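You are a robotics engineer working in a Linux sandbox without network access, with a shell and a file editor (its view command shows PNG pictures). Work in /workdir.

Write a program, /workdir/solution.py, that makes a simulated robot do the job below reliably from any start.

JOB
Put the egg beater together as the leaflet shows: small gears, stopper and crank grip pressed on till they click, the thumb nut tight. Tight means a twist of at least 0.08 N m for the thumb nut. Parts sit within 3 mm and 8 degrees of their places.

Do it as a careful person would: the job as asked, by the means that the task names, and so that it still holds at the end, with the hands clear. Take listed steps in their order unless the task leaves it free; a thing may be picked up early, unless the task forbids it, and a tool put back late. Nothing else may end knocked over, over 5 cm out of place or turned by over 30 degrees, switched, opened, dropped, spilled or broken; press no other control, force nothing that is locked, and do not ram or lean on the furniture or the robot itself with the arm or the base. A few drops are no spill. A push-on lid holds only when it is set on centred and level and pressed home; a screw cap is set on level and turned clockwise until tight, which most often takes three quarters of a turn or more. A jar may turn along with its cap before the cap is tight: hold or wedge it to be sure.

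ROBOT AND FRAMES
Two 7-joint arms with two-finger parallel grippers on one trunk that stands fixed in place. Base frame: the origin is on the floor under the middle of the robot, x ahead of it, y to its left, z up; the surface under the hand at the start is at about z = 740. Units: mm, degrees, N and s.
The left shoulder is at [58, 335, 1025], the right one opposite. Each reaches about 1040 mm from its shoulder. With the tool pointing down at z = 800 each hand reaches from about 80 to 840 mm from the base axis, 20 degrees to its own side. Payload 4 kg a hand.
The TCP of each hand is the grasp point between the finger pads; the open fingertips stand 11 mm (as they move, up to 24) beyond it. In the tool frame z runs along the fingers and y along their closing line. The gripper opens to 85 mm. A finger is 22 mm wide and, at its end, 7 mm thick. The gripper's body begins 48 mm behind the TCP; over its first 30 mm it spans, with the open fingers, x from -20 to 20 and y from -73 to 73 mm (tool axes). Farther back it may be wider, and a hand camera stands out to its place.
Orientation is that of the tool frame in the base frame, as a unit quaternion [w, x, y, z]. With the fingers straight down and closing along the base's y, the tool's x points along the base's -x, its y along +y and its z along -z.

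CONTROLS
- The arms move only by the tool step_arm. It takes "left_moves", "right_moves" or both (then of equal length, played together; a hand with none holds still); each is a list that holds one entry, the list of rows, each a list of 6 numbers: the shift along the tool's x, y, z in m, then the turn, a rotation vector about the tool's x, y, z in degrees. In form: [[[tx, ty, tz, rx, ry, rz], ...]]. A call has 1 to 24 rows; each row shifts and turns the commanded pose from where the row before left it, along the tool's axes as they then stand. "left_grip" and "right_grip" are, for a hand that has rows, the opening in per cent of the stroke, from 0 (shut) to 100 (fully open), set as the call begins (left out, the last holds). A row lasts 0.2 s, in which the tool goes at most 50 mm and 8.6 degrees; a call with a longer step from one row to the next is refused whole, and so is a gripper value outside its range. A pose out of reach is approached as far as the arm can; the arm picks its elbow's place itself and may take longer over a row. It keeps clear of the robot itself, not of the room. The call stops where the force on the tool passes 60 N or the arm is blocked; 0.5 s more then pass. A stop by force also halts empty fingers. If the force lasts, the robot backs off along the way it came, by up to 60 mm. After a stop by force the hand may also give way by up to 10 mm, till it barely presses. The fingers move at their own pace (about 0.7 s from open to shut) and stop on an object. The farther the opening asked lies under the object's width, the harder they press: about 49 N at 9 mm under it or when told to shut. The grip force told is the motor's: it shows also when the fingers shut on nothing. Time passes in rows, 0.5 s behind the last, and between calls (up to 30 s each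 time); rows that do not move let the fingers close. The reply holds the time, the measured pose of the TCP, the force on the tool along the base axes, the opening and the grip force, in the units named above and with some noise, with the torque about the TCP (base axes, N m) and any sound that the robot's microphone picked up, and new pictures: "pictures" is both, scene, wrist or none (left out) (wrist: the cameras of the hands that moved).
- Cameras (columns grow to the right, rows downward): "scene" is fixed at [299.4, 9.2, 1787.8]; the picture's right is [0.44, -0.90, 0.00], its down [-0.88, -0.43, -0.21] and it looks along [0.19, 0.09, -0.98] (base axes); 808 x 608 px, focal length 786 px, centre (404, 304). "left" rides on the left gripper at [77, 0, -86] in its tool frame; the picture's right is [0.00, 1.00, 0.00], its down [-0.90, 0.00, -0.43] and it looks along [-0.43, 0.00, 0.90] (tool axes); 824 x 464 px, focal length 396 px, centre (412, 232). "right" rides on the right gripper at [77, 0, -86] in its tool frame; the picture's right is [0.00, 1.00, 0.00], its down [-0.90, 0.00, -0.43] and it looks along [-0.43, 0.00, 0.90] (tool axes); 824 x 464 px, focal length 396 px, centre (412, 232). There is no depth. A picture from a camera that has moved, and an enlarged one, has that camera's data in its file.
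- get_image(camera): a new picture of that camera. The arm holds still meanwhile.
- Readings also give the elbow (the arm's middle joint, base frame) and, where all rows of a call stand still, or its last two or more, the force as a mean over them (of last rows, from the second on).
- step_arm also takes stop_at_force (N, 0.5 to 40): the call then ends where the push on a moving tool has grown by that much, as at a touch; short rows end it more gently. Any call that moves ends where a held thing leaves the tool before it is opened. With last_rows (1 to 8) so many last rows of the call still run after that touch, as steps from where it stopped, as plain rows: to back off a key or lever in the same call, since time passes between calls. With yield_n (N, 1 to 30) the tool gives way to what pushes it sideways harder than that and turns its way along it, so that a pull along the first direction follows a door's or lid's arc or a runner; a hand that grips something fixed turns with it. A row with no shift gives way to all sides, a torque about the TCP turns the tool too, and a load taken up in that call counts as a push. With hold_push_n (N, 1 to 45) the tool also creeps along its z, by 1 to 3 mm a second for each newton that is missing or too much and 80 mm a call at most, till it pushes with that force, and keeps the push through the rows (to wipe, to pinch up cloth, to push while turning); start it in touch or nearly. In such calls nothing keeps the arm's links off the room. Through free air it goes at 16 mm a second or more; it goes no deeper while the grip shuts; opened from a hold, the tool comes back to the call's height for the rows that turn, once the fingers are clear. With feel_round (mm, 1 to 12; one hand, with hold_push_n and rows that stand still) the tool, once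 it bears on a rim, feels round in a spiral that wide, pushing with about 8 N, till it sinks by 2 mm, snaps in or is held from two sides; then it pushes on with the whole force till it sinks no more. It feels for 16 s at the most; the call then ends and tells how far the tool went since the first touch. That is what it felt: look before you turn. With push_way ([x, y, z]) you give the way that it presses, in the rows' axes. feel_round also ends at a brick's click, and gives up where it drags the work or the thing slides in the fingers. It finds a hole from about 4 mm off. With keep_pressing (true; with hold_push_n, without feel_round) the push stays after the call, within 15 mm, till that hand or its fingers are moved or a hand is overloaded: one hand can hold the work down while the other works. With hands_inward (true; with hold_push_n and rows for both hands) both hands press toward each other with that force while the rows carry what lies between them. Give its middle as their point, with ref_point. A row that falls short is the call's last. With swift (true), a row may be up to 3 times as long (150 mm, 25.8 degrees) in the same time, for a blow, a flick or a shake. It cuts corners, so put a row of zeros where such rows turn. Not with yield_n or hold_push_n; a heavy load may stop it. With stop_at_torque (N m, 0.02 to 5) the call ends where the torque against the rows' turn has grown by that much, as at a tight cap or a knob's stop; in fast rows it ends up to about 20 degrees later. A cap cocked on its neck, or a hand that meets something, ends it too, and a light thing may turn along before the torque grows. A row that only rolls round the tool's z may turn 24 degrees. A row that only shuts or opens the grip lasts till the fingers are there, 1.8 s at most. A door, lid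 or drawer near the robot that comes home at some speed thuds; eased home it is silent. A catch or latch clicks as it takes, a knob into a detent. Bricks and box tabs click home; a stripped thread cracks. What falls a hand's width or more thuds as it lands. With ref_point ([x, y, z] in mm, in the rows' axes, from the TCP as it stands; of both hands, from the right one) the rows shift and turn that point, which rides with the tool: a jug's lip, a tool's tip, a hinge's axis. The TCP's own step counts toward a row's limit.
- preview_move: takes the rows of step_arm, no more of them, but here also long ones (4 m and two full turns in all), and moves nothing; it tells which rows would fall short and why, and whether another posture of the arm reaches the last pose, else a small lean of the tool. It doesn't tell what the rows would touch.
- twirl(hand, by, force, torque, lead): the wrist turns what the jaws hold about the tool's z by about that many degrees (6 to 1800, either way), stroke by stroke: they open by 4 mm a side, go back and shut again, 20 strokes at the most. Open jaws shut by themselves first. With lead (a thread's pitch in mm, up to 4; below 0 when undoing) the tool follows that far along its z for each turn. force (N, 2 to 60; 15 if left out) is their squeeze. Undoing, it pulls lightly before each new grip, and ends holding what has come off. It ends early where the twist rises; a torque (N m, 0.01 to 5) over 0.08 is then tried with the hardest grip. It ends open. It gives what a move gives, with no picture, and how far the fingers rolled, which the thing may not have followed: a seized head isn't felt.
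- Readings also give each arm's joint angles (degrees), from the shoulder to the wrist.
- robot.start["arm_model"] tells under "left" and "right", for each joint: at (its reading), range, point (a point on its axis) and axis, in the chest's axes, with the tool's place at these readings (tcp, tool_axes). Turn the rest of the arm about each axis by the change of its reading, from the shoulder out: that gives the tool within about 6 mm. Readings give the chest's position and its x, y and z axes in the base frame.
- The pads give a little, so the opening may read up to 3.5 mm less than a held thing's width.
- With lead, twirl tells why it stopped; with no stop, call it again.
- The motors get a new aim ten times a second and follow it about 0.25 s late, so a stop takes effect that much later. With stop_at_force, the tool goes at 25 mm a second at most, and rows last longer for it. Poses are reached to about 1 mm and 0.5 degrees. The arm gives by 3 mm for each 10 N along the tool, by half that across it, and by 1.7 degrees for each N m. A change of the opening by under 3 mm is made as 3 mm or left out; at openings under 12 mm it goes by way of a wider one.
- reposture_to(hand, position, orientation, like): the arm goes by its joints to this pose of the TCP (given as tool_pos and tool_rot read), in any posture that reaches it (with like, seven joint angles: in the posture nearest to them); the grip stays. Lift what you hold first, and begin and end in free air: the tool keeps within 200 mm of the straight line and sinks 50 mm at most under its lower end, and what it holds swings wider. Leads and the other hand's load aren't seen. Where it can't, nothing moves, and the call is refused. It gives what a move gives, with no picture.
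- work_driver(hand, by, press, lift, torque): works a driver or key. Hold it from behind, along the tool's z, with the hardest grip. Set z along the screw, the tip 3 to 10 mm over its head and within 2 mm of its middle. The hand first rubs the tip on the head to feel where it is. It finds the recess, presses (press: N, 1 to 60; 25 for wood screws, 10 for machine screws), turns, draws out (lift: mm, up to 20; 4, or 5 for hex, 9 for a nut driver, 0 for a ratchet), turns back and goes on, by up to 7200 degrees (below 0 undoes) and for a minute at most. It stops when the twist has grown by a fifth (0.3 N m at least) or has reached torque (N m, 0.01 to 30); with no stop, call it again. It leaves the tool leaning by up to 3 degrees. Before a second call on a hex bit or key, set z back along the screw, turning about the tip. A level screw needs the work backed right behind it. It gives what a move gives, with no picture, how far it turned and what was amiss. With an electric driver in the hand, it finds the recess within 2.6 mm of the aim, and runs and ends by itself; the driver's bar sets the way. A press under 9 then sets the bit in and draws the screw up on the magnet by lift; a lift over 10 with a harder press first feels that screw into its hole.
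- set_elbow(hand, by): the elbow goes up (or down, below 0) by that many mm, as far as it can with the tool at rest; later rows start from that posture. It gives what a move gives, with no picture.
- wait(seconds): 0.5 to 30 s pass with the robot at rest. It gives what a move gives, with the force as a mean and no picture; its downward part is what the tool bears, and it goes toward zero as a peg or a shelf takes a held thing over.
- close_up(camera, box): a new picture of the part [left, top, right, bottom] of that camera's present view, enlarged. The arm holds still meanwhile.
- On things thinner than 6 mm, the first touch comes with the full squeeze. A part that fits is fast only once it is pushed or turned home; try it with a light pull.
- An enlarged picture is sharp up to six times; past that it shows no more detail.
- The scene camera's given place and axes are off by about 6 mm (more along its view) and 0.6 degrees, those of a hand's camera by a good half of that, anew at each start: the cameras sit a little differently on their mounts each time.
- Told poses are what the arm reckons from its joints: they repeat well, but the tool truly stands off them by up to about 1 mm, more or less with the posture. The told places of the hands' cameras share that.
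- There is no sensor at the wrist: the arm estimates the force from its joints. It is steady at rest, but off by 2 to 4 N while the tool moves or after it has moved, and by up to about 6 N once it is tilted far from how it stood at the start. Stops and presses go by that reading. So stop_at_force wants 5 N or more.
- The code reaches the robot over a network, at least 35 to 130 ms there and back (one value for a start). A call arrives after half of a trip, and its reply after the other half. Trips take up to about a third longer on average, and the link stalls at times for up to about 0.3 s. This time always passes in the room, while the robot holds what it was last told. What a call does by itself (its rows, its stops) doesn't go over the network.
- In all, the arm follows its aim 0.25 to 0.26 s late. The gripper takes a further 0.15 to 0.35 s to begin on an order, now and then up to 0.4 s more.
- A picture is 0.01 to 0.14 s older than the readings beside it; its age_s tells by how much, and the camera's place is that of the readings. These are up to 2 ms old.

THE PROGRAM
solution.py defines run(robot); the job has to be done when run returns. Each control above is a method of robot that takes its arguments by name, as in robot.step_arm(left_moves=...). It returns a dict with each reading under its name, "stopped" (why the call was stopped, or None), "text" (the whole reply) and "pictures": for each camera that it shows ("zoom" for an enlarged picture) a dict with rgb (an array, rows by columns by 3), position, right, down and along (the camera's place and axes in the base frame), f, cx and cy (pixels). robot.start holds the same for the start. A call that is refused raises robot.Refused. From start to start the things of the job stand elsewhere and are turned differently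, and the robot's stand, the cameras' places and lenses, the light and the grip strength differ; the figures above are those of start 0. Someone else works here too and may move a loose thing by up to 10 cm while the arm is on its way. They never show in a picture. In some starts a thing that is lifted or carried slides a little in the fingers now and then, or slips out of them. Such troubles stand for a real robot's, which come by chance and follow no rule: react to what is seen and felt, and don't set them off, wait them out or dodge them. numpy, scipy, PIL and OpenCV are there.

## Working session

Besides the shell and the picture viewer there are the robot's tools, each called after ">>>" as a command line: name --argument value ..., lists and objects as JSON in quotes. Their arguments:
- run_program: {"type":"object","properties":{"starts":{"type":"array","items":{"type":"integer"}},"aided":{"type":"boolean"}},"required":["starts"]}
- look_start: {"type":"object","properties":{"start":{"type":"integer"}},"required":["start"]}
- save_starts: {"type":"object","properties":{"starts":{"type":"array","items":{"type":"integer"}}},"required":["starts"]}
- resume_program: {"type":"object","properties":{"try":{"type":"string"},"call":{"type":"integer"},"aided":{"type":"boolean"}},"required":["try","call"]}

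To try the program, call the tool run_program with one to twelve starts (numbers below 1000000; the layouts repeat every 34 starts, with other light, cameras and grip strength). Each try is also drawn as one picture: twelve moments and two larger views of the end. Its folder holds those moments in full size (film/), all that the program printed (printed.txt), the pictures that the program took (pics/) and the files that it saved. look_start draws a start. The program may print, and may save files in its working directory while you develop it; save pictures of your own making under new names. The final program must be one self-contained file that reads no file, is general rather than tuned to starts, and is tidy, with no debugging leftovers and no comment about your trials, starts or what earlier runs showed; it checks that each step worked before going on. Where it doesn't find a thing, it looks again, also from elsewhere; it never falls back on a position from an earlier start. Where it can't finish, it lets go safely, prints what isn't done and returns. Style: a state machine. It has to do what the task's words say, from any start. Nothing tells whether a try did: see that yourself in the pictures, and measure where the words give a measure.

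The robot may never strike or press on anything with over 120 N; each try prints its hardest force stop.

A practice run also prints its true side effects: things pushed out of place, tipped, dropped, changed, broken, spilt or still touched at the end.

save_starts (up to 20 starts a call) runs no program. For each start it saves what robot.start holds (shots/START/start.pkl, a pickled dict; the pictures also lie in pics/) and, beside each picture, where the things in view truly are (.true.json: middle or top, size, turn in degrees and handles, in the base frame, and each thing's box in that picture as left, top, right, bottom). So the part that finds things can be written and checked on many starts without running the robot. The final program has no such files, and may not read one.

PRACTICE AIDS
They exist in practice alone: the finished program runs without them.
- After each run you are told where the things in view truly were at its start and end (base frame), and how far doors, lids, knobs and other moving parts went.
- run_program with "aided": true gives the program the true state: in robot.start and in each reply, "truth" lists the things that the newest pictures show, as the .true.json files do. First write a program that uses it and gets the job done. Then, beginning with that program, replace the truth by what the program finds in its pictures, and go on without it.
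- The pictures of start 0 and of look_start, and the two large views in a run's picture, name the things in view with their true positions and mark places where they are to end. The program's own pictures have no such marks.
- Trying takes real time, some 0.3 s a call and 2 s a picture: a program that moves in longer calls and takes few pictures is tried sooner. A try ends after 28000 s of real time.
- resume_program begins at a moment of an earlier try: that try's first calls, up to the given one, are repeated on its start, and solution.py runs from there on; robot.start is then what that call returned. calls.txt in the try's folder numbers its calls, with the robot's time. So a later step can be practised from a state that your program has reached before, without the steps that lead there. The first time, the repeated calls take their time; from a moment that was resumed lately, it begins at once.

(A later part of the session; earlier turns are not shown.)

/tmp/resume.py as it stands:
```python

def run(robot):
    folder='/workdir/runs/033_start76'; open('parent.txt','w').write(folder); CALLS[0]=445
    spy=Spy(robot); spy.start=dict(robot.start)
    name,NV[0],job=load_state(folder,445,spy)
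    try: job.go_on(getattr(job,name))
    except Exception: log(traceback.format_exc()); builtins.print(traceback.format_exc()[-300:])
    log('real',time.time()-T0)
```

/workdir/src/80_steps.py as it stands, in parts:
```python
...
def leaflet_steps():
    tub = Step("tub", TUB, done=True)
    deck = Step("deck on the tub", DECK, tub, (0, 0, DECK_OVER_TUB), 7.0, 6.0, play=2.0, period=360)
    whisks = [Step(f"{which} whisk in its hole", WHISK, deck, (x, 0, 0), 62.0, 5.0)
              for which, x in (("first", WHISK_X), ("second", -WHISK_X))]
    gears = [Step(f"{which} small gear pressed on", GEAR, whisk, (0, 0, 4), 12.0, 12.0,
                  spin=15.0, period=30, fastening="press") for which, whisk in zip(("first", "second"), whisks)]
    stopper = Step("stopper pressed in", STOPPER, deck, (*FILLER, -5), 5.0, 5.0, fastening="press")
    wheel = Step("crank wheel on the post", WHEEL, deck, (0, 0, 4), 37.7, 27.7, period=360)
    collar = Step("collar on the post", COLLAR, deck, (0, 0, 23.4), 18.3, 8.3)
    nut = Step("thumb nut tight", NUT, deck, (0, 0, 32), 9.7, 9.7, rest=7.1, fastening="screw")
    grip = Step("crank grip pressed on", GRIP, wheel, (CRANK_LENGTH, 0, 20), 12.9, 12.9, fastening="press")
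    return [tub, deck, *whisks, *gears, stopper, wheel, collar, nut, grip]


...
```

```bash
cd /workdir && cat src/75_planning.py
```

```text
# ---------------------------------------------------------------------------
# Choosing how to take a part and set it down
# ---------------------------------------------------------------------------

SPINS = np.arange(0, 360, 15)
PLAY = 10.0
BRUSH = 3.4


def exit_shifts(way):
    return [way * mm for mm in (5, 12, 25, STAND_OFF)] + [way * STAND_OFF + UP * mm for mm in (20, 45, 70)]


class Grasp:
    """A way of holding a part: the tool's pose in the part's frame, at each of the spins about its axis.

    In a skew grasp the fingers come down askew to a lying part, which swings into line as they shut.
    """

    def __init__(self, kind, hold, tool, cost, skew=0.0):
        self.hold, self.cost = hold, hold.penalty + cost + abs(skew) / 20
        play = PLAY + 0.5 * abs(skew)
        self.opening = hold.width + play
        self.skin, self.core = gripper_skin(hold.width, play), gripper_skin(hold.width, play, BRUSH)
        pivot = Pose(UP * np.mean(hold.span))
        askew = pivot @ Pose(R=turn((1, 0, 0), skew)) @ pivot.inverse() @ tool
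        self.holding, self.taking = ([Pose().spun(spin) @ pose for spin in SPINS] for pose in (tool, askew))
        skin = gripper_skin(hold.width + play - 7.0, 7.0)
        tools = self.taking if kind.shape.spin_period == 360 else self.taking[:1]
        gaps = [min(kind.shape.distance(backed(t, mm).apply(skin)).min() for mm in (0, 15)) for t in tools]
        self.usable = np.resize(np.array(gaps) > 1.0, len(SPINS)) & np.isfinite(cost)


def round_grasp(kind, hold, lean, depth, shallow=False, skew=0.0):
    """The tool leans about its closing line, and the pads' leading corner goes to a depth.

    A shallow grasp keeps the pads within the part's girth, so that they clear the top that it lies on.
    """
    tip, side = fingertip(hold.width), 1.0 if lean <= 0 else -1.0
    aside = float(np.interp(abs(lean), (0, 20, 45, 70), (11, 5, 0, -5)))
    if shallow:
        aside = max(aside, PAD_WIDTH * math.cos(math.radians(lean)) - hold.width / 2 + 1.5, -2.6)
    R = turn((0, 1, 0), lean) @ FINGERS_DOWN
    corner = R @ (side * PAD_WIDTH / 2, 0.0, tip)
    flip = turn((1, 0, 0), 180 if hold.from_below else 0)
    tool = Pose(UP * depth + flip @ (np.array([-side * aside, 0.0, 0.0]) - corner), flip @ R)
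    sideways, _, along = tool.local(UP * np.linspace(*hold.span, 12)[:, None]).T
    bite = float(np.minimum(PAD_WIDTH / 2 - np.abs(sideways), tip - along).max())
    cost = abs(lean) / 30 + 0.3 * max(0.0, 6.0 - bite) + 0.1 * shallow + 0.1 * (lean < 0)
    return Grasp(kind, hold, tool, cost if bite > 2.2 else np.inf, skew)


def end_grasp(kind, hold, depth, side):
    tool = Pose((fingertip(hold.width) - depth, 0.0, np.mean(hold.span)), frame((-1, 0, 0), (0, side, 0)))
    return Grasp(kind, hold, tool, 0.15 * (max(hold.depths) - depth))


@functools.lru_cache(maxsize=None)
def grasps(kind):
    """Every grasp of a part, the plainest first."""
    result = []
    for hold in kind.holds:
        if hold.endwise:
            result += [end_grasp(kind, hold, depth, side) for depth in hold.depths for side in (1, -1)]
            continue
        for lean, depth in itertools.product(hold.leans, hold.depths):
            result.append(round_grasp(kind, hold, lean, depth))
            if 20 < hold.width < 32 and abs(lean) >= 20:
                result.append(round_grasp(kind, hold, lean, depth, shallow=True))
            if 20 < hold.width < 32 and abs(lean) >= 70 and max(kind.rests) > 45:
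                result += [round_grasp(kind, hold, lean, depth, skew=skew) for skew in (-30, -15, 15, 30)]
    return sorted((grasp for grasp in result if grasp.usable.any()), key=lambda grasp: grasp.cost)


def rate_tools(arm, tools, skin, skip, rise=0.0, core=None):
    """What it costs to bring the tool to each of some poses and away again; inf where it can't be done.

    With a core, the gripper's skin may brush things at a high cost, as long as that core stays clear.
    """
    world, costs, core = arm.world, np.full(len(tools), np.inf), skin if core is None else core
    strains = np.array([arm.strain(tool) if tool.axis[2] < -0.25 else np.inf for tool in tools])
    for k in np.flatnonzero(strains < 1.0):
        strains[k] = max(strains[k], arm.strain(backed(tools[k], STAND_OFF)), arm.strain(tools[k].raised(rise)))
    able = np.flatnonzero(strains < 1.0)
    standing = [thing for thing in world.things if thing.kind is not MAT_KIND]
    able = able[world.clearance([tools[k] for k in able], skin[skin[:, 2] > -60.0], standing) > 0.4]
    able = able[world.clearance([tools[k] for k in able], core, skip) > 0.4]
    way_in = ((0, 6), (15, 2), (30, 0), (STAND_OFF, 0), (STAND_OFF, 25), (STAND_OFF, 55))
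    for k in able:
        near = [backed(tools[k], back).raised(up) for back, up in way_in]
        room = world.clearance(near, skin, skip).min()
        if room > 1.0 or (core is not skin and world.clearance(near, core, skip).min() > 0.4):
            costs[k] = (1.5 * strains[k] ** 2 + (angle_between(tools[k].axis, -UP) / 45) ** 2
                        + float(np.interp(room, (-3.0, 1.0, 7.0), (12.0, 1.8, 0.0)))
                        + 0.1 * world.trespass(tools[k].apply(skin), tools[k].p))
    return costs


@dataclass
class Target:
    """Where a part is to go, spun by any multiple of period; at rise above it, the camera should show the marks."""
    pose: Pose
    period: int = 15
    rise: float = 40.0
    marks: np.ndarray = None


@dataclass
class Plan:
    """One arm takes a part with a grasp, moves it out along a way, and sets it down at a goal."""
    cost: float
    arm: Arm
    grasp: Grasp
    taking: Pose
    holding: Pose
    way_out: np.ndarray
    goal: Pose


class Planner:
    """Plans for one part as it lies."""

    def __init__(self, thing, arms, banned=()):
        self.thing, self.arms, self.banned = thing, arms, banned
        self.world = arms[0].world
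        hull = thing.hull
        self.pose = thing.pose.raised(float(np.clip((self.world.floor(hull) - hull[:, 2]).max(), 0.0, 2.0)))
        self.pick_costs, self.ways_out = {}, {}

    def picks(self, arm, grasp):
        if (arm, grasp) not in self.pick_costs:
            tools = [self.pose @ tool for tool in grasp.taking]
            costs = rate_tools(arm, tools, grasp.skin, (self.thing,), 80.0, grasp.core)
            costs[~grasp.usable] = np.inf
            for k, tool in enumerate(tools):
                costs[k] += 2.0 * sum(arm is other and tool.angle(pose) < 25 for other, pose in self.banned)
            self.pick_costs[arm, grasp] = costs
        return self.pick_costs[arm, grasp]

    def places(self, arm, grasp, target):
        tools = [target.pose @ tool for tool in grasp.holding]
        costs = rate_tools(arm, tools, grasp.skin, (self.thing,), target.rise)
        for k in np.flatnonzero(np.isfinite(costs)) if target.marks is not None else ():
            shown = arm.would_see(target.marks, tools[k].raised(target.rise), grasp.hold.width)
            costs[k] += np.interp(shown, (0.16, 0.32), (5.0, 0.0))
        return costs

    def room(self, pose, skin, shifts):
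        return self.world.clearance([pose.shifted(shift) for shift in shifts], skin, (self.thing,)).min()

    def exits(self):
        """The ways along which the part itself can come free."""
        hull = self.thing.shape.hull
        least = min(self.room(self.pose, hull, [np.zeros(3)]), 0.0) - 1.0
        ways = [UP] + [slanted(slant, azimuth) for slant in (30, 60, 85) for azimuth in range(0, 360, 45)]
        return [way for way in ways if self.room(self.pose, hull, exit_shifts(way)) > least]

    def way_out(self, grasp, k):
        """The steepest exit that the gripper can follow too, or None."""
        if (grasp, k) not in self.ways_out:
            tool, skin = self.pose @ grasp.taking[k], gripper_skin(grasp.hold.width)
            if self.room(tool, skin, [np.zeros(3)]) < 0.0:
                skin = gripper_skin(grasp.hold.width, 0.0, BRUSH)
            least = min(self.room(tool, skin, [np.zeros(3)]) - 0.3, 0.5)
            self.ways_out[grasp, k] = next(
                (way for way in self.exits if self.room(tool, skin, exit_shifts(way)) > least), None)
        return self.ways_out[grasp, k]

    def hidden(self, tool):
        """The share of the part that the camera cannot see as the fingers stand before it."""
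        return 1.0 - self.world.shows(self.thing, backed(self.pose @ tool, STAND_OFF).apply(CAMERA_IN_TOOL.p))

    def to(self, target, limit=np.inf):
        """The cheapest plan that brings the part to a target."""
        best = None
        allowed = (SPINS[None] - SPINS[:, None]) % target.period == 0
        for grasp, arm in itertools.product(grasps(self.thing.kind), self.arms):
            if grasp.cost >= limit:
                break
            picks = self.picks(arm, grasp)
            if grasp.cost + picks.min() >= limit:
                continue
            totals = np.where(allowed, grasp.cost + picks[:, None] + self.places(arm, grasp, target), np.inf)
            for k in np.argsort(totals.min(axis=1)):
                j = int(totals[k].argmin())
                if totals[k, j] >= limit:
                    break
                way = self.way_out(grasp, k)
                if way is None:
                    continue
                cost = totals[k, j] + angle_between(way, UP) / 60 + 1.5 * self.hidden(grasp.taking[k])
                if cost < limit:
                    limit, spun = cost, target.pose.spun(SPINS[j] - SPINS[k])
                    best = Plan(cost, arm, grasp, grasp.taking[k], grasp.holding[k], way, spun)
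        return best

    def by_way_of_mat(self, target, limit=np.inf):
        """The first half of the cheapest plan that lays the part on the mat and takes it anew."""
        best, kind, world = None, self.thing.kind, self.world
        for spot in free_spots(world, self.thing, (self.pose.p + target.pose.p) / 2, kind.shape.radius + 10.0):
            for rest in rests_at(kind, spot):
                first = self.to(Target(rest), limit)
                if first is not None:
                    with world.supposing(self.thing, first.goal):
                        second = Planner(self.thing, self.arms).to(target, limit - first.cost)
                    if second is not None:
                        best, limit = first, first.cost + second.cost
            if best is not None:
                break
        return best


def rests_at(kind, spot):
    """The ways that a part may be laid on a spot of the mat, but for its spin."""
    return [resting(kind.shape, turn(heading(azimuth), tilt), spot, MAT)
            for tilt in kind.rests for azimuth in (range(0, 360, 45) if tilt else (0,))]


def free_spots(world, thing, near, least_room):
    """A few roomy places on the mat, well apart, those that are handy for both arms first."""
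    places = world.the(MAT_KIND).pose.apply(level_shifts(130, 320, 15) + UP * MAT_THICKNESS)
    room = np.full(len(places), 120.0)
    for other in world.things:
        if other is not thing and other.kind is not MAT_KIND:
            room = np.minimum(room, other.shape.distance(other.pose.local(places + 10 * UP)))
    worth = room - 0.15 * np.linalg.norm(places - near, axis=1) - 0.15 * np.linalg.norm(places - (520, 0, MAT), axis=1)
    worth[room < least_room] = -np.inf
    spots = []
    while len(spots) < 4 and np.isfinite(worth.max()):
        spots.append(places[worth.argmax()])
        worth[np.linalg.norm(places - spots[-1], axis=1) < 110] = -np.inf
    return spots


def plan_laying_down(arm, grasp):
    """Where on the mat a held part is best laid: in a way that it rests, or failing that as it hangs."""
    world, load = arm.world, arm.load
    spots = free_spots(world, load, arm.tool.p, 0.6 * load.shape.radius)
    if not spots:
        raise Trouble("there is no room on the mat")
    for spot in spots:
        rests = [rest.spun(spin) for rest in rests_at(load.kind, spot) for spin in SPINS]
        costs = rate_tools(arm, [rest @ load.pose.inverse() for rest in rests], grasp.skin, (), 40.0)
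        costs[world.clearance([rest.raised(4.0) for rest in rests], load.shape.hull) < 3.5] = np.inf
        if np.isfinite(costs.min()):
            return rests[int(costs.argmin())]
    return resting(load.shape, (arm.tool @ load.pose).R, spots[0], MAT)


def plan_presses(arms, part, host):
    """Arms and tool poses whose shut fingertips meet the middle of a part's top, the best first."""
    top, options = part.pose.apply(UP * part.shape.hull[:, 2].max()), []
    for lean, arm in itertools.product(range(-30, 31, 10), arms):
        R = turn((0, 1, 0), lean) @ FINGERS_DOWN
        tip = (-np.sign(lean) * PAD_WIDTH / 2, 0.0, fingertip(0.0))
        tools = [Pose(top).spun(spin) @ Pose(-R @ tip, R) for spin in SPINS]
        costs = rate_tools(arm, tools, gripper_skin(0, 2 * PLAY), (part, host), 35.0)
        options += [(cost + abs(lean) / 10 + tool.angle(arm.tool) / 180 + tool.distance(arm.tool) / 600, arm, tool)
                    for cost, tool in zip(costs, tools) if np.isfinite(cost)]
    return [option[1:] for option in sorted(options, key=lambda option: option[0])]


def plan_strokes(arms, part, hold, stroke=0):
    """Arms and grasps from which a part on the work can be turned clockwise by a stroke, the best first."""
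    options, count = [], 1 + stroke // (SPINS[1] - SPINS[0])
    for lean, arm in itertools.product(range(-30, 31, 10), arms):
        grasp = round_grasp(part.kind, hold, lean, hold.depths[0])
        tools = [Pose(part.pose.p) @ tool for tool in grasp.holding]
        costs = rate_tools(arm, tools, grasp.skin, (part,), 10.0)
        for k, tool in enumerate(tools):
            cost = np.take(costs, k - np.arange(count), mode="wrap").max()
            if np.isfinite(cost):
                options.append((cost + abs(lean) / 10 + tool.angle(arm.tool) / 900, arm, grasp.holding[k]))
    return [option[1:] for option in sorted(options, key=lambda option: option[0])]
```

```bash
cd /workdir && cat src/60_arm.py; cat src/50_world.py
```

```text
# ---------------------------------------------------------------------------
# An arm with its gripper and its camera
# ---------------------------------------------------------------------------

STILL = [0.0] * 6
STAND_OFF = 45.0


class Trouble(Exception):
    """A move or a step did not come out as planned."""


class OutOfReach(Trouble):
    pass


def backed(tool, mm):
    return tool.shifted(-mm * tool.axis)


def sweep(start, goal, twist, count):
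    """Poses on the straight way from start to goal, the tool rolling by twist on the way."""
    swing = Rotation.from_matrix(goal.R @ turn(UP, -twist) @ start.R.T).as_rotvec()
    return [start.nudged(share * np.concatenate([goal.p - start.p, swing])).spun(share * twist)
            for share in np.linspace(0.0, 1.0, count + 1)]


def twists(start, goal):
    """The rolls about the tool's axis that lead to the goal: the short way round, then the long way."""
    normal = np.cross(start.axis, goal.axis)
    swung = turn(normal, angle_between(start.axis, goal.axis)) @ start.R if normal.any() else start.R
    short = bearing((swung.T @ goal.R)[:, 0])
    return short, short - math.copysign(360.0, short)


def roof(heights):
    """The lowest concave line over evenly spaced heights."""
    line = np.array(heights, float)
    for i, j in itertools.combinations(range(len(line)), 2):
        line[i:j + 1] = np.maximum(line[i:j + 1], np.linspace(heights[i], heights[j], j - i + 1))
    return line


def row_between(a, b):
    vector = Rotation.from_matrix(a.R.T @ b.R).as_rotvec(degrees=True)
    return [float(v) for v in (*(a.local(b.p) / 1000.0), *vector)]


class Arm:
    UPPER_ARM, FOREARM = 421.0, 314.0
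    ELBOW_UP = [0, 20, 0, 80, 0, 80, 0]
    ROWS_A_CALL = 24
    TRAVEL_MARGIN = 18.0
    LOWEST_FLIGHT = MAT + 62.0
    GIVE_ASIDE = 0.12
    PRESS_FORCES = (11.0, 18.0, 25.0, 32.0, 39.0, 45.0, 45.0)

    def __init__(self, robot, side, world):
        self.robot, self.side, self.world = robot, side, world
        self.outward = 1.0 if side == "left" else -1.0
        self.shoulder = np.array(robot.start["chest position"]) + robot.start["arm_model"][side]["point"][1]
        self.home = Pose((380.0, 520.0 * self.outward, 1070.0), frame(-UP, heading(0.0)))
        self.outstretched = Pose((600.0, 520.0 * self.outward, 1180.0), frame((1.0, 0.0, -0.6), UP))
        self.lens = Lens()
        picture = robot.start["pictures"][side]
        self.picture_size = np.array(picture["rgb"].shape[1::-1], float)
        self.focal_length, self.picture_centre = picture["f"], np.array([picture["cx"], picture["cy"]])
        self.load = None
        self.partner = None
        self.heard_click = False
        self.read(robot.start)

    def read(self, reply):
        w, x, y, z = reply[f"{self.side}_tool_rot"]
        self.tool = Pose(reply[f"{self.side}_tool_pos"], Rotation.from_quat([x, y, z, w]).as_matrix())
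        self.gap = float(reply[f"{self.side}_finger_gap"])
        self.joints = np.array(reply[f"{self.side}_joint angles"], float)
        self.force = np.array(reply[f"{self.side}_contact_force"], float)
        self.twist = float(reply[f"{self.side}_moment"][2])
        self.heard_click |= bool(re.search(r"heard:.*(snap|click)", reply.get("text", "")))
        return reply

    # Reach

    def strain(self, pose):
        """0 for a pose that is easy with the elbow up, 1 at the edge of the arm's reach."""
        out = pose.p - WRIST_TO_TCP * pose.axis - self.shoulder
        span = float(np.linalg.norm(out))
        way = out / span
        along = (self.UPPER_ARM ** 2 - self.FOREARM ** 2 + span ** 2) / (2 * span)
        elbow = along * way + math.sqrt(max(self.UPPER_ARM ** 2 - along ** 2, 0.0)) * unit(UP - way[2] * way)
        wrist_bend = angle_between(out - elbow, pose.axis)
        return max(0.0, (span - 620) / 105, (380 - span) / 100, (wrist_bend - 92) / 20, (200 - out[0]) / 100)

    def can_follow(self, poses):
        rows = [row_between(a, b) for a, b in zip([self.tool] + poses, poses)]
        try:
            reply = self.robot.preview_move(**{f"{self.side}_moves": [rows]})
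        except self.robot.Refused:
            return False
        return "fall short" not in reply["text"]

    # Moves

    def step(self, rows, **options):
        """Run rows, in as many calls as they need; stop at the first call that is stopped."""
        if "opening" in options:
            options[f"{self.side}_grip"] = float(np.clip(100.0 * options.pop("opening") / STROKE, 0.0, 100.0))
        for first in range(0, len(rows), self.ROWS_A_CALL):
            batch = {f"{self.side}_moves": [rows[first:first + self.ROWS_A_CALL]]}
            reply = self.read(self.robot.step_arm(**batch, **options))
            if reply["stopped"]:
                break
        return reply

    def follow(self, poses, stride=45.0, **options):
        """Go straight from pose to pose, pausing at sharp corners."""
        rows, last, way = [], self.tool, None
        for pose in poses:
            if pose.distance(last) > 5.0:
                if way is not None and angle_between(way, pose.p - last.p) > 45:
                    rows.append(STILL)
                way = pose.p - last.p
            count = max(1, math.ceil(max(pose.distance(last) / stride, pose.angle(last) / 8.4)))
            stops = [last.towards(pose, k / count) for k in range(count + 1)]
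            rows += [row_between(a, b) for a, b in zip(stops, stops[1:])]
            last = pose
        return self.step(rows, **options)

    def go(self, poses, stride=45.0, **options):
        """Follow poses through free air, and make sure of arriving."""
        for path in (poses, poses[-1:]):
            stopped = self.follow(path, stride, **options)["stopped"]
            if stopped:
                raise Trouble(f"the {self.side} arm was {stopped}")
            if self.tool.distance(poses[-1]) < 6.0 and self.tool.angle(poses[-1]) < 4.0:
                return
            if self.tool.distance(poses[-1]) > 25.0 or self.tool.angle(poses[-1]) > 10.0:
                break
        raise OutOfReach(f"the {self.side} arm fell short")

    def settle(self, goal):
        """Take out what is left of the way to a pose."""
        for _ in range(3):
            if self.tool.distance(goal) > 0.3 or self.tool.angle(goal) > 0.3:
                self.go([goal], 10.0)

    def touch(self, goal, stride, force):
        """Go slowly towards a pose till something pushes back; tell whether it did."""
        return bool(self.follow([goal], stride, stop_at_force=force)["stopped"])

    def bear_down(self, rows, force, **options):
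        """Run rows while the tool pushes straight down."""
        return self.step(rows, hold_push_n=force, push_way=(self.tool.R.T @ -UP).tolist(), **options)

    def press(self, further=0.0):
        """Push down harder and harder till something clicks, if need be some mm further still, and ease off.

        The arm bends aside under the load, and is steered against that, so as not to tip the work.
        """
        touch, calm = self.tool, self.force

        def push(force):
            aim = touch.p + self.GIVE_ASIDE * (self.force - calm)
            self.bear_down([row_between(self.tool, Pose((*aim[:2], self.tool.p[2]), touch.R))] + [STILL] * 4, force)

        for most in self.PRESS_FORCES:
            push(most)
            if self.heard_click:
                break
            if self.tool.p[2] < touch.p[2] - 16.0:
                raise Trouble("the fingertips found nothing to press")
        if further and not self.heard_click:
            self.follow([self.tool.raised(-further)], 0.5)
        for force in (*np.arange(min(self.force[2] - calm[2], most) - 9.0, 5.0, -9.0), 2.0, 2.0):
            push(float(force))

    def set_gap(self, opening):
        self.step([STILL], opening=opening)

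    def withdraw(self):
        self.follow([backed(self.tool, STAND_OFF)], 10.0)

    def skin(self):
        """Points all over the gripper and what it holds."""
        skin = gripper_skin(round(self.gap))
        return skin if self.load is None else np.vstack([skin, self.load.hull])

    def route(self, start, goal, twist, skin):
        """Corners of a way that rises as far as it must to clear what lies between."""
        count = int(np.clip(max(goal.distance(start) / 35, abs(twist) / 20, goal.angle(start) / 20), 2, 16))
        poses = sweep(start, goal, twist, count)
        rises = np.array([max(0.0, self.LOWEST_FLIGHT - pose.apply(skin)[:, 2].min()) for pose in poses])
        blocked = np.arange(count + 1)
        while len(blocked) and rises.max() < 320:
            room = self.world.clearance([poses[k].raised(rises[k]) for k in blocked], skin, (), self.TRAVEL_MARGIN)
            blocked = blocked[room < self.TRAVEL_MARGIN]
            rises[blocked] += 12.0
        padded = np.pad(rises, 1)
        rises = roof(np.maximum(rises, 0.6 * np.maximum(padded[:-2], padded[2:])))
        return [pose.raised(rise) for pose, rise in zip(poses, rises)] + [goal]

    def find_route(self, goal, onward, skin):
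        spare_roll = [goal.spun(12.0), goal.spun(-12.0)] if onward else []
        for twist in twists(self.tool, goal):
            path = self.route(self.tool, goal, twist, skin)
            if self.can_follow(path + spare_roll + list(onward)):
                return path
        return None

    def travel(self, goal, onward=(), opening=None):
        """Go to a pose in free air, in a posture from which the onward poses are in reach too."""
        self.partner.go_home()
        skin, options = self.skin(), {}
        if opening is not None:
            skin, options = np.vstack([skin, gripper_skin(round(opening))]), {"opening": opening}
        path = self.find_route(goal, onward, skin)
        if path is None:
            self.go_home(tidy=True)
            path = self.find_route(goal, onward, skin)
        if path is None:
            raise OutOfReach(f"the {self.side} arm finds no way")
        self.go(path, 45.0 if self.load is None else 32.0, **options)

    def go_home(self, tidy=False):
        """Leave the work free, and straighten out a posture that has drifted."""
        if self.tool.distance(self.home) > 10.0 or self.tool.angle(self.home) > 5.0:
            path = self.find_route(self.home, (), self.skin())
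            if path is None:
                self.follow([self.tool.raised(max(self.home.p[2] - self.tool.p[2], 1.0))])
            else:
                self.go(path)
        if tidy or self.tool.distance(self.home) > 10.0 or np.abs(self.joints[[2, 4]]).max() > 45.0:
            if not self.reposture(self.home):
                self.reposture(self.outstretched)
                self.reposture(self.home)
        if self.tool.distance(self.home) > 10.0:
            raise OutOfReach(f"the {self.side} arm cannot get home")

    def reposture(self, pose):
        """Go to a pose by the joints, ending with the elbow up; tell whether a way was found."""
        x, y, z, w = Rotation.from_matrix(pose.R).as_quat().tolist()
        for _ in range(3):
            with contextlib.suppress(self.robot.Refused):
                self.read(self.robot.reposture_to(hand=self.side, position=pose.p.tolist(),
                                                  orientation=[w, x, y, z], like=self.ELBOW_UP))
                return True
        return False

    # Pictures

    def would_see(self, points, tool, gap):
        """The share of some points that the camera shows past the fingers, with the tool at a pose."""
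        points = tool.local(points)
        q = CAMERA_IN_TOOL.local(points)
        framed = np.all(self.focal_length * np.abs(q[:, :2]) < q[:, 2:] * self.picture_size / 2, axis=1)
        return float(np.mean(framed & ~behind_fingers(CAMERA_IN_TOOL.p, points, gap)))

    def look(self, point=None, radius=None):
        """A picture from the hand's camera: all of it, or enlarged round a point."""
        if point is None:
            picture = self.robot.get_image(camera=self.side)["pictures"][self.side]
        else:
            picture = self.robot.close_up(camera=self.side, box=self.box_round(point, radius))["pictures"]["zoom"]
        return View(picture, self.lens, self.tool, self.gap)

    def box_round(self, point, radius):
        size = self.picture_size
        q = (self.tool @ CAMERA_IN_TOOL @ self.lens.mount).local(point)
        scale = self.focal_length / max(q[2], 20.0)
        half = size / 2 * np.clip(2 * radius * scale / size[1], 1 / 6, 1.0)
        middle = np.clip(self.picture_centre + scale * q[:2], half, size - half)
        return [int(round(v)) for v in (*(middle - half), *(middle + half))]


# ---------------------------------------------------------------------------
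# What is known to be on the table, and how near the gripper comes to it
# ---------------------------------------------------------------------------

WORK_AREA = np.array([330.0, 490.0])


class World:
    def __init__(self):
        self.things = []

    def all(self, kind):
        return [thing for thing in self.things if thing.kind is kind]

    def loose(self, kind):
        return [thing for thing in self.all(kind) if not thing.built_in]

    def the(self, kind):
        return next(iter(self.all(kind)), None)

    @staticmethod
    @contextlib.contextmanager
    def supposing(thing, pose):
        real, thing.pose = thing.pose, pose
        try:
            yield
        finally:
            thing.pose = real

    def on_mat(self, points):
        return self.the(MAT_KIND).pose.local(points)

    def in_work_area(self, point):
        return bool(np.all(np.abs(self.on_mat(point)[:2]) < WORK_AREA))

    def floor(self, points):
        """The height of the mat or the table under each point."""
        return np.where(np.all(np.abs(self.on_mat(points)[..., :2]) < MAT_HALF, axis=-1), MAT, TABLE)

    def shelf(self, point):
        """The height of the work's top if a point is over it, else None."""
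        tub = self.the(TUB)
        if tub is not None and np.all(np.abs(tub.pose.local(point)[:2]) < (90, 63)):
            return MAT + DECK_OVER_TUB
        return None

    def floors_near(self, point):
        """The heights at which a part may rest near a point."""
        return sorted({*self.floor(point + ring(35.0, 0.0, 12)), self.shelf(point)} - {None})

    def trespass(self, points, near):
        """How deep points dip into the room beyond the mat's ends, where cloths and dishes lie, save near a place."""
        beyond = np.abs(self.on_mat(points)[:, 1]) - MAT_HALF[1] - 12.0
        depth = np.minimum(beyond, TABLE + 55.0 - points[:, 2])
        return float(np.max(depth[np.linalg.norm(points - near, axis=1) > 45.0], initial=0.0))

    def hovering(self, thing, skip=()):
        """How far a thing is from resting on anything, or how deep it is sunk in."""
        return abs(float(self.distances(thing.hull, (thing, *skip)).min()))

    @staticmethod
    def overlap(a, b):
        return b.shape.distance(b.pose.local(a.pose.apply(a.shape.core))).min() < 0.0

    def distances(self, points, skip=(), ground=True, reach=30.0):
        """Distance (up to reach) from each point to the nearest thing."""
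        nearest, (x, y, z) = np.full(len(points), reach), points.T.copy()
        if ground:
            nearest = np.minimum(nearest, z - TABLE)
        for thing in self.things:
            if thing in skip or (thing.kind is MAT_KIND and not ground):
                continue
            hull = thing.hull.T.copy()
            low, high = hull.min(axis=1) - reach, hull.max(axis=1) + reach
            near = np.flatnonzero((z < high[2]) & (x > low[0]) & (x < high[0]) & (y > low[1]) & (y < high[1]))
            if len(near):
                nearest[near] = np.minimum(nearest[near], thing.shape.distance(thing.pose.local(points[near])))
        return nearest

    def clearance(self, poses, skin, skip=(), reach=8.0):
        """For each pose, how near (up to reach) a skin of points that is put there comes to anything."""
        result = []
        for first in range(0, len(poses), 100):
            points = np.concatenate([pose.apply(skin) for pose in poses[first:first + 100]])
            result.append(self.distances(points, skip, reach=reach).reshape(-1, len(skin)).min(axis=1))
        return np.concatenate(result) if result else np.zeros(0)

    def in_sight(self, points, eye, skip=()):
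        """The share of the points that nothing hides from an eye there."""
        steps = np.arange(6.0, 170.0, 3.0)[:, None]
        trails = points[:, None] + steps * unit(eye - points)[:, None]
        free = self.distances(trails.reshape(-1, 3), skip, False, 1.0).reshape(len(points), -1) > 0.5
        return float(free.all(axis=1).mean())

    def shows(self, thing, eye):
        """The share of a thing that other things do not hide from an eye there."""
        hull = thing.hull
        return self.in_sight((hull[::max(1, len(hull) // 12)] + thing.middle) / 2, eye, (thing,))

    def screens(self, point, skip=()):
        """The things that may hide something at a point."""
        return [(thing.shape, thing.pose) for thing in self.things
                if thing not in skip and thing.kind not in (MAT_KIND, LEAFLET, TUB)
                and thing.shape.distance(thing.pose.local(point)) < 70]
```

```bash
cd /workdir && cat dev/log.py; cat resume.sh build.sh lg.sh; ls dev
```

```text
# ---- dev: logging
import pickle, time, builtins, io, sys, os, traceback
LOG=open('log.txt','w') if 'OFFLINE' not in globals() else sys.stdout; T0=time.time(); CALLS=[0]; TRUTH={}; NV=[0]; STOP_AFTER=None
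np.set_printoptions(precision=2,suppress=True,linewidth=220)
def log(*a): builtins.print(*a,file=LOG,flush=True)
def pack(v): return dict(jpg=cv2.imencode('.png',v.rgb)[1],told=(v.told.p,v.told.R),f=v.f,centre=v.centre,tool=(v.tool.p,v.tool.R),gap=v.gap,side=getattr(v,'side',None),mount=(v.lens.mount.p,v.lens.mount.R),cast=v.lens.cast)
def ps(p): return f"{p.p} t{p.tilt:.1f}@{bearing(p.axis):.0f} y{p.yaw:.1f}"
KINDS={k.name:k for k in (MAT_KIND,LEAFLET,STAND,TUB,DECK,WHISK,GEAR,GEARED_WHISK,STOPPER,WHEEL,COLLAR,NUT,GRIP,PLATE)}
SHAPES={id(k.shape):k for k in KINDS.values()}
class Spy:
    def __init__(s,r): s._r=r; s.start=r.start; s.Refused=r.Refused
    def __getattr__(s,n):
        f=getattr(s._r,n)
        def call(**k):
            CALLS[0]+=1
            try: r=f(**k)
            except s.Refused as e: log(f'   #{CALLS[0]} {n} REFUSED {e}'); raise
            if 'truth' in r and r.get('pictures'): TRUTH['now']=r['truth']
            opts={a:b for a,b in k.items() if not a.endswith('_moves') and a not in('position','orientation','like','push_way','hand','ref_point')}
            if n not in('preview_move','get_image','close_up'):
                side=k.get('hand') or ('left' if 'left_moves' in k else 'right')
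                extra=[l for l in r['text'].split('\n') if l.strip() and not l.startswith(('left_','right_','time','chest','truth')) and 'joints allow' not in l]
                if (opts and list(opts.values())!=[100.0] and n!='reposture_to') or r['stopped'] or extra:
                    log(f"   #{CALLS[0]} {n} {side[0]} { {a[:9]:(round(b,1) if isinstance(b,float) else b) for a,b in opts.items()} } -> {np.array(r[side+'_tool_pos'])} F{np.array(r[side+'_contact_force'])} M{np.array(r[side+'_moment'])} gap {r[side+'_finger_gap']} g{r[side+'_grasp_force']}",'STOP '+r['stopped'].split(': ')[-1][:70] if r['stopped'] and 'as was asked' not in r['stopped'] else 'TOUCH' if r['stopped'] else '',' / '.join(l for l in extra if not l.startswith('stopped in row'))[:200])
            elif n=='preview_move' and 'fall short' in r['text']: log(f'   #{CALLS[0]} preview short')
            return r
        return call
class Saver(pickle.Pickler):
    def persistent_id(s,o):
        if isinstance(o,Kind): return ('kind',o.name)
        if isinstance(o,Spy): return ('robot',)
        if isinstance(o,BaseException): return ('class','Trouble')
        if isinstance(o,Grasp): return ('grasp',)+next((k.name,i) for k in KINDS.values() if k.holds and o.hold in k.holds for i,g in enumerate(grasps(k)) if g is o)
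        if isinstance(o,View): return ('view',o.n,o.lens)
        if isinstance(o,type) and globals().get(o.__name__) is o and o.__name__ not in('Rotation',): return ('class',o.__name__)
class Loader(pickle.Unpickler):
    def persistent_load(s,i):
        if i[0]=='kind': return KINDS[i[1]]
        if i[0]=='robot': return s.robot
        if i[0]=='grasp': return grasps(KINDS[i[1]])[i[2]]
        if i[0]=='class': return globals()[i[1]]
        if i[0]=='view': return load_view(s.folder,i[1],i[2])
def load_view(folder,n,lens=None):
    path=f'{folder}/v{n:03d}.pkl'
    while not os.path.exists(path): folder=open(folder+'/parent.txt').read(); path=f'{folder}/v{n:03d}.pkl'
    d=pickle.load(open(path,'rb')); R=d['told'][1]
    if lens is None: lens=Lens(); lens.mount=Pose(*d['mount']); lens.cast=d['cast']
    v=View(dict(rgb=cv2.imdecode(d['jpg'],1),right=R[:,0],down=R[:,1],along=R[:,2],position=d['told'][0],f=d['f'],cx=d['centre'][0]+.5,cy=d['centre'][1]+.5),lens,Pose(*d['tool']),d['gap']); v.n=n; v.side=d['side']; v.truth=d.get('truth'); return v
class FakeStart: start=pickle.load(open('/workdir/shots/0/start.pkl','rb'))
def load_state(folder,call,robot):
    l=Loader(open(f'{folder}/s{call:04d}.pkl','rb')); l.robot=robot; l.folder=folder
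    name,nv,job=l.load()
    job.__dict__.setdefault('crank_settings',0); job.__dict__.setdefault('looked_over',False); job.__dict__.setdefault('deck_just_found',False); job.work.__dict__.pop('deck_seat',None)
    for s in job.work.steps:
        if s.__dict__.pop('fastened',False): setattr(s,'tight' if s.fastening=='screw' else 'engaged',True)
    for a in job.arms: a.force=np.zeros(3); a.outstretched=Arm(FakeStart,a.side,job.world).outstretched
    return name,nv,job
_look=Arm.look
def look(self,*a,**k):
    v=_look(self,*a,**k); NV[0]+=1; v.n=NV[0]; v.side=self.side
    pickle.dump(dict(pack(v),truth=TRUTH.get('now')),open(f'v{v.n:03d}.pkl','wb')); return v
Arm.look=look
QUIET=[1 if 'OFFLINE' in globals() else 0]
def spy_on(name,text):
    f=globals()[name]
    def g(*a,**k):
        QUIET[0]+=1
        try: r=f(*a,**k)
        finally: QUIET[0]-=1
        if not QUIET[0]: log('   '+name,text(r,*a,**k))
        return r
    globals()[name]=g
def gdesc(g): t=g.holding[0]; return f"{'S' if t.angle(g.taking[0])>1 else ''}w{g.hold.width}{'b' if g.hold.from_below else ''}L{angle_between(t.axis,UP if g.hold.from_below else -UP)*(-1 if t.R[2,0]<0 else 1):.0f}"
def vs(views): return 'v'+','.join(str(v.n) for v in views[:4])
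for _n in('fit','fit_closely'): spy_on(_n,lambda r,shape,pose,views,reach,freedom=FREE,*a,**k: f"{SHAPES[id(shape)].name} {vs(views)} f{freedom.shape[1]} {ps(r[0])} d{r[0].p-pose.p} a{r[0].angle(pose):.1f} ok {r[1]:.2f}")
spy_on('fit_held',lambda r,shape,pose,view: f"{SHAPES[id(shape)].name} {vs([view])} {ps(r[0])} d{r[0].p-pose.p} a{angle_between(r[0].axis,pose.axis):.1f} ok {r[1]:.2f}")
spy_on('recognise',lambda r,kind,near,spread,views,*a,**k: f"{kind.name} {vs(views)} {r[1]:.2f} {r[0] and ps(r[0].pose)}")
spy_on('find_large',lambda r,kind,*a,**k: f"{kind.name} {r[1]:.2f} {ps(r[0].pose)}")
spy_on('find_parts',lambda r,kind,*a,**k: f"{kind.name} {[(ps(t.pose),round(m,2)) for t,m in r]}")
spy_on('calibrate',lambda r,shape,pose,views: f"{ps(r[0])} {r[1]:.2f} mount {views[0].lens.mount.p} {np.degrees(Rotation.from_matrix(views[0].lens.mount.R).as_rotvec())}")
def _state(name):
    f=getattr(Assembly,name)
    def g(self,*a):
        extra=''
        if name=='pick': p=self.plan; extra=f"{p.arm.side} cost {p.cost:.1f} {gdesc(p.grasp)} relay {self.relaying} way {p.way_out} tool-tilt {angle_between((self.part.pose@p.taking).axis,-UP):.0f}"
        if name=='recover': extra='TROUBLE '+str(self.trouble)[:200]+' at '+' '.join(f'{f.name}:{f.lineno}' for f in traceback.extract_tb(self.trouble.__traceback__)[1:] if f.name!='g')
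        if name=='judge': extra=f'offset {np.array(self.work.offset(self.step))} tilt {self.part.pose.tilt:.1f} engaged {self.step.engaged} tight {self.step.tight}'
        log(f"== {name} @{CALLS[0]} t{time.time()-T0:.0f}",self.step.name if self.step else '',extra,*a)
        if not os.path.exists(f's{CALLS[0]:04d}.pkl'): Saver(open(f's{CALLS[0]:04d}.pkl','wb')).dump((name,NV[0],self))
        if STOP_AFTER and name=='next_step' and any(s.done and STOP_AFTER in s.name for s in self.work.steps): return None
        return f(self,*a)
    g.raw=f; g.__name__=name; setattr(Assembly,name,g)
for _n in 'survey calibrate look_afresh take_stock next_step search_seat search_table reseat_deck locate choose_grasp sight_tub pick lay_down carry align set_down press tighten check judge review finish recover look_it_over set_crank sight_crank leave_in_place'.split():
    if hasattr(Assembly,_n): _state(_n)
def quiet_method(cls,name,text):
    f=getattr(cls,name)
    def g(self,*a,**k):
        QUIET[0]+=1
        try: r=f(self,*a,**k)
        finally: QUIET[0]-=1
        t=text(self,r,*a)
        if t and not QUIET[0]: log('   '+name,t)
        return r
    setattr(cls,name,g)
quiet_method(Work,'track_crank',lambda s,r,*a: s.step_for(WHEEL).done and f'{s.crank_turn():.1f}')
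quiet_method(Work,'rides_on_rim',lambda s,r,*a: r and ps(s.base.pose))
quiet_method(Lookout,'still_shows',lambda s,r,t: f'{t.kind.name} {r}')
_height=Assembly.height
def height(self):
    h=_height(self); log(f'   height {h:.2f}'); return h
Assembly.height=height
def run(robot):
    try: Assembly(Spy(robot)).run()
    except Exception: log(traceback.format_exc()); builtins.print(traceback.format_exc()[-300:])
    log('real',time.time()-T0)
#!/bin/bash
# usage: resume.sh runs/NNN_startS CALL [dev files]; then call resume_program(try, CALL)
cd /workdir; d=$1; c=$2; shift; shift
cat > /tmp/resume.py <<X

def run(robot):
    folder='/workdir/$d'; open('parent.txt','w').write(folder); CALLS[0]=$c
    spy=Spy(robot); spy.start=dict(robot.start)
    name,NV[0],job=load_state(folder,$c,spy)
    try: job.go_on(getattr(job,name))
    except Exception: log(traceback.format_exc()); builtins.print(traceback.format_exc()[-300:])
    log('real',time.time()-T0)
X
./build.sh dev/log.py /tmp/resume.py "$@"
#!/bin/bash
# usage: build.sh [dev files...]
cd /workdir; cat src/*.py "$@" > solution.py; python3 -m py_compile solution.py && wc -l solution.py
#!/bin/bash
# lg.sh run start [from-pattern] [n lines] [width]
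f=/workdir/runs/$(printf %03d $1)_start$2/log.txt
sed -n "/${3:-next_step}/,\$p" $f | sed -E 's/\[ +/[/g; s/ +/ /g; s/ M\[[^]]*\]//; s/step_arm //; s/fit_closely/fc/; s/ t0.0@-?[0-9]+//; s/([0-9]\.[0-9])[0-9]/\1/g; s/; the commanded pose.*//; s/ g[0-9.]+ / /; s/(left|right)_grip?/g/' | grep -v '^== \(next_step\|choose_grasp\|carry\|set_down\)\|preview short' | uniq | head -${4:-100} | cut -c1-${5:-170}
askew.py
dry.py
e1.py
e2.py
e3.py
e4.py
e5.py
e6.py
fb0.py
lib0.py
log.py
mkw.py
names.py
off.py
pl.py
shapes0.py
sub.py
sv.py
t_plan.py
vt.py
worlds
x1.py
x2.py
```

```bash
cd /workdir && for f in runs/0{29,30,33,43,45}_start*/log.txt; do grep -H "== pick" $f | grep whisk ; done | sed -E 's/runs\///; s/\/log.txt:== pick @([0-9]+) t[0-9]+/ @\1/; s/ whisk in its hole//; s/way \[[^]]*\]//' | awk '{print}' > /tmp/picks.txt; wc -l /tmp/picks.txt; grep -oE " S?w[0-9]+b?" /tmp/picks.txt | sort | uniq -c; grep "w26" /tmp/picks.txt; cat dev/dry.py; ls dev/worlds
```

```text
138 /tmp/picks.txt
      6  w26b
      2  w31
    103  w8
     27  w9
033_start100 @187 second right cost 6.5 w26bL75 relay True  tool-tilt 14
033_start72 @192 second right cost 6.2 w26bL60 relay True  tool-tilt 33
043_start102 @172 first right cost 6.8 w26bL-90 relay True  tool-tilt 16
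043_start118 @154 first right cost 8.5 w26bL-90 relay True  tool-tilt 15
043_start118 @213 second right cost 8.6 w26bL60 relay True  tool-tilt 30
043_start119 @188 second right cost 7.3 w26bL-90 relay True  tool-tilt 23
# dry run of the planner: dry.py [layouts...]
exec(open('/workdir/dev/off.py').read())
def world(s):
    job=Assembly(FakeRobot(s)); job.world.things=[Thing(KINDS[n],Pose(p,R)) for n,p,R in pickle.load(open(f'/workdir/dev/worlds/{s:02d}.pkl','rb'))]
    job.work.steps[0].part=job.world.the(TUB); return job
def dry(s,until=None):
    job=world(s); out=f'{s}'; t0=time.time()
    while True:
        try: nxt=Assembly.__dict__['next_step'].raw(job)
        except Trouble: out+=' | MISSING '+job.step.kind.name; job.step.done=True; job.step.part=Thing(job.step.kind,job.work.seat(job.step)); continue
        if job.step is None: break
        if until and until in job.step.name: return job
        st=job.step; out+=f' |{st.kind.name.split()[-1][:2]}'
        for _ in range(4):
            try: nxt=Assembly.__dict__['choose_grasp'].raw(job)
            except Trouble: out+=' NONE'; job.part.pose=job.work.seat(st); break
            if nxt.__name__=='locate': out+=' twin'; continue
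            p=job.plan; job.part.pose=p.goal
            if p.cost>4.5 or job.relaying or p.way_out[2]<.99: out+=f" {'R' if job.relaying else ''}{p.arm.side[0]}{gdesc(p.grasp)}:{p.cost:.1f}{'' if p.way_out[2]>.99 else 'w'}"
            if not job.relaying: break
        job.relaying=False
        if st.fastening=='press' and not plan_presses(job.arms,job.part,st.host.part): out+=' NOPRESS'
        if st.fastening=='screw' and not plan_strokes(job.arms,job.part,NUT.holds[0],job.TURN): out+=' NOSTROKE'
        job.work.build_in(st)
    print(out,f't{time.time()-t0:.0f}',flush=True)
if __name__=='__main__' and sys.argv[0].endswith('dry.py'):
    for s in sys.argv[1:]: dry(int(s))
05.pkl
10.pkl
15.pkl
16.pkl
17.pkl
25.pkl
26.pkl
31.pkl
```

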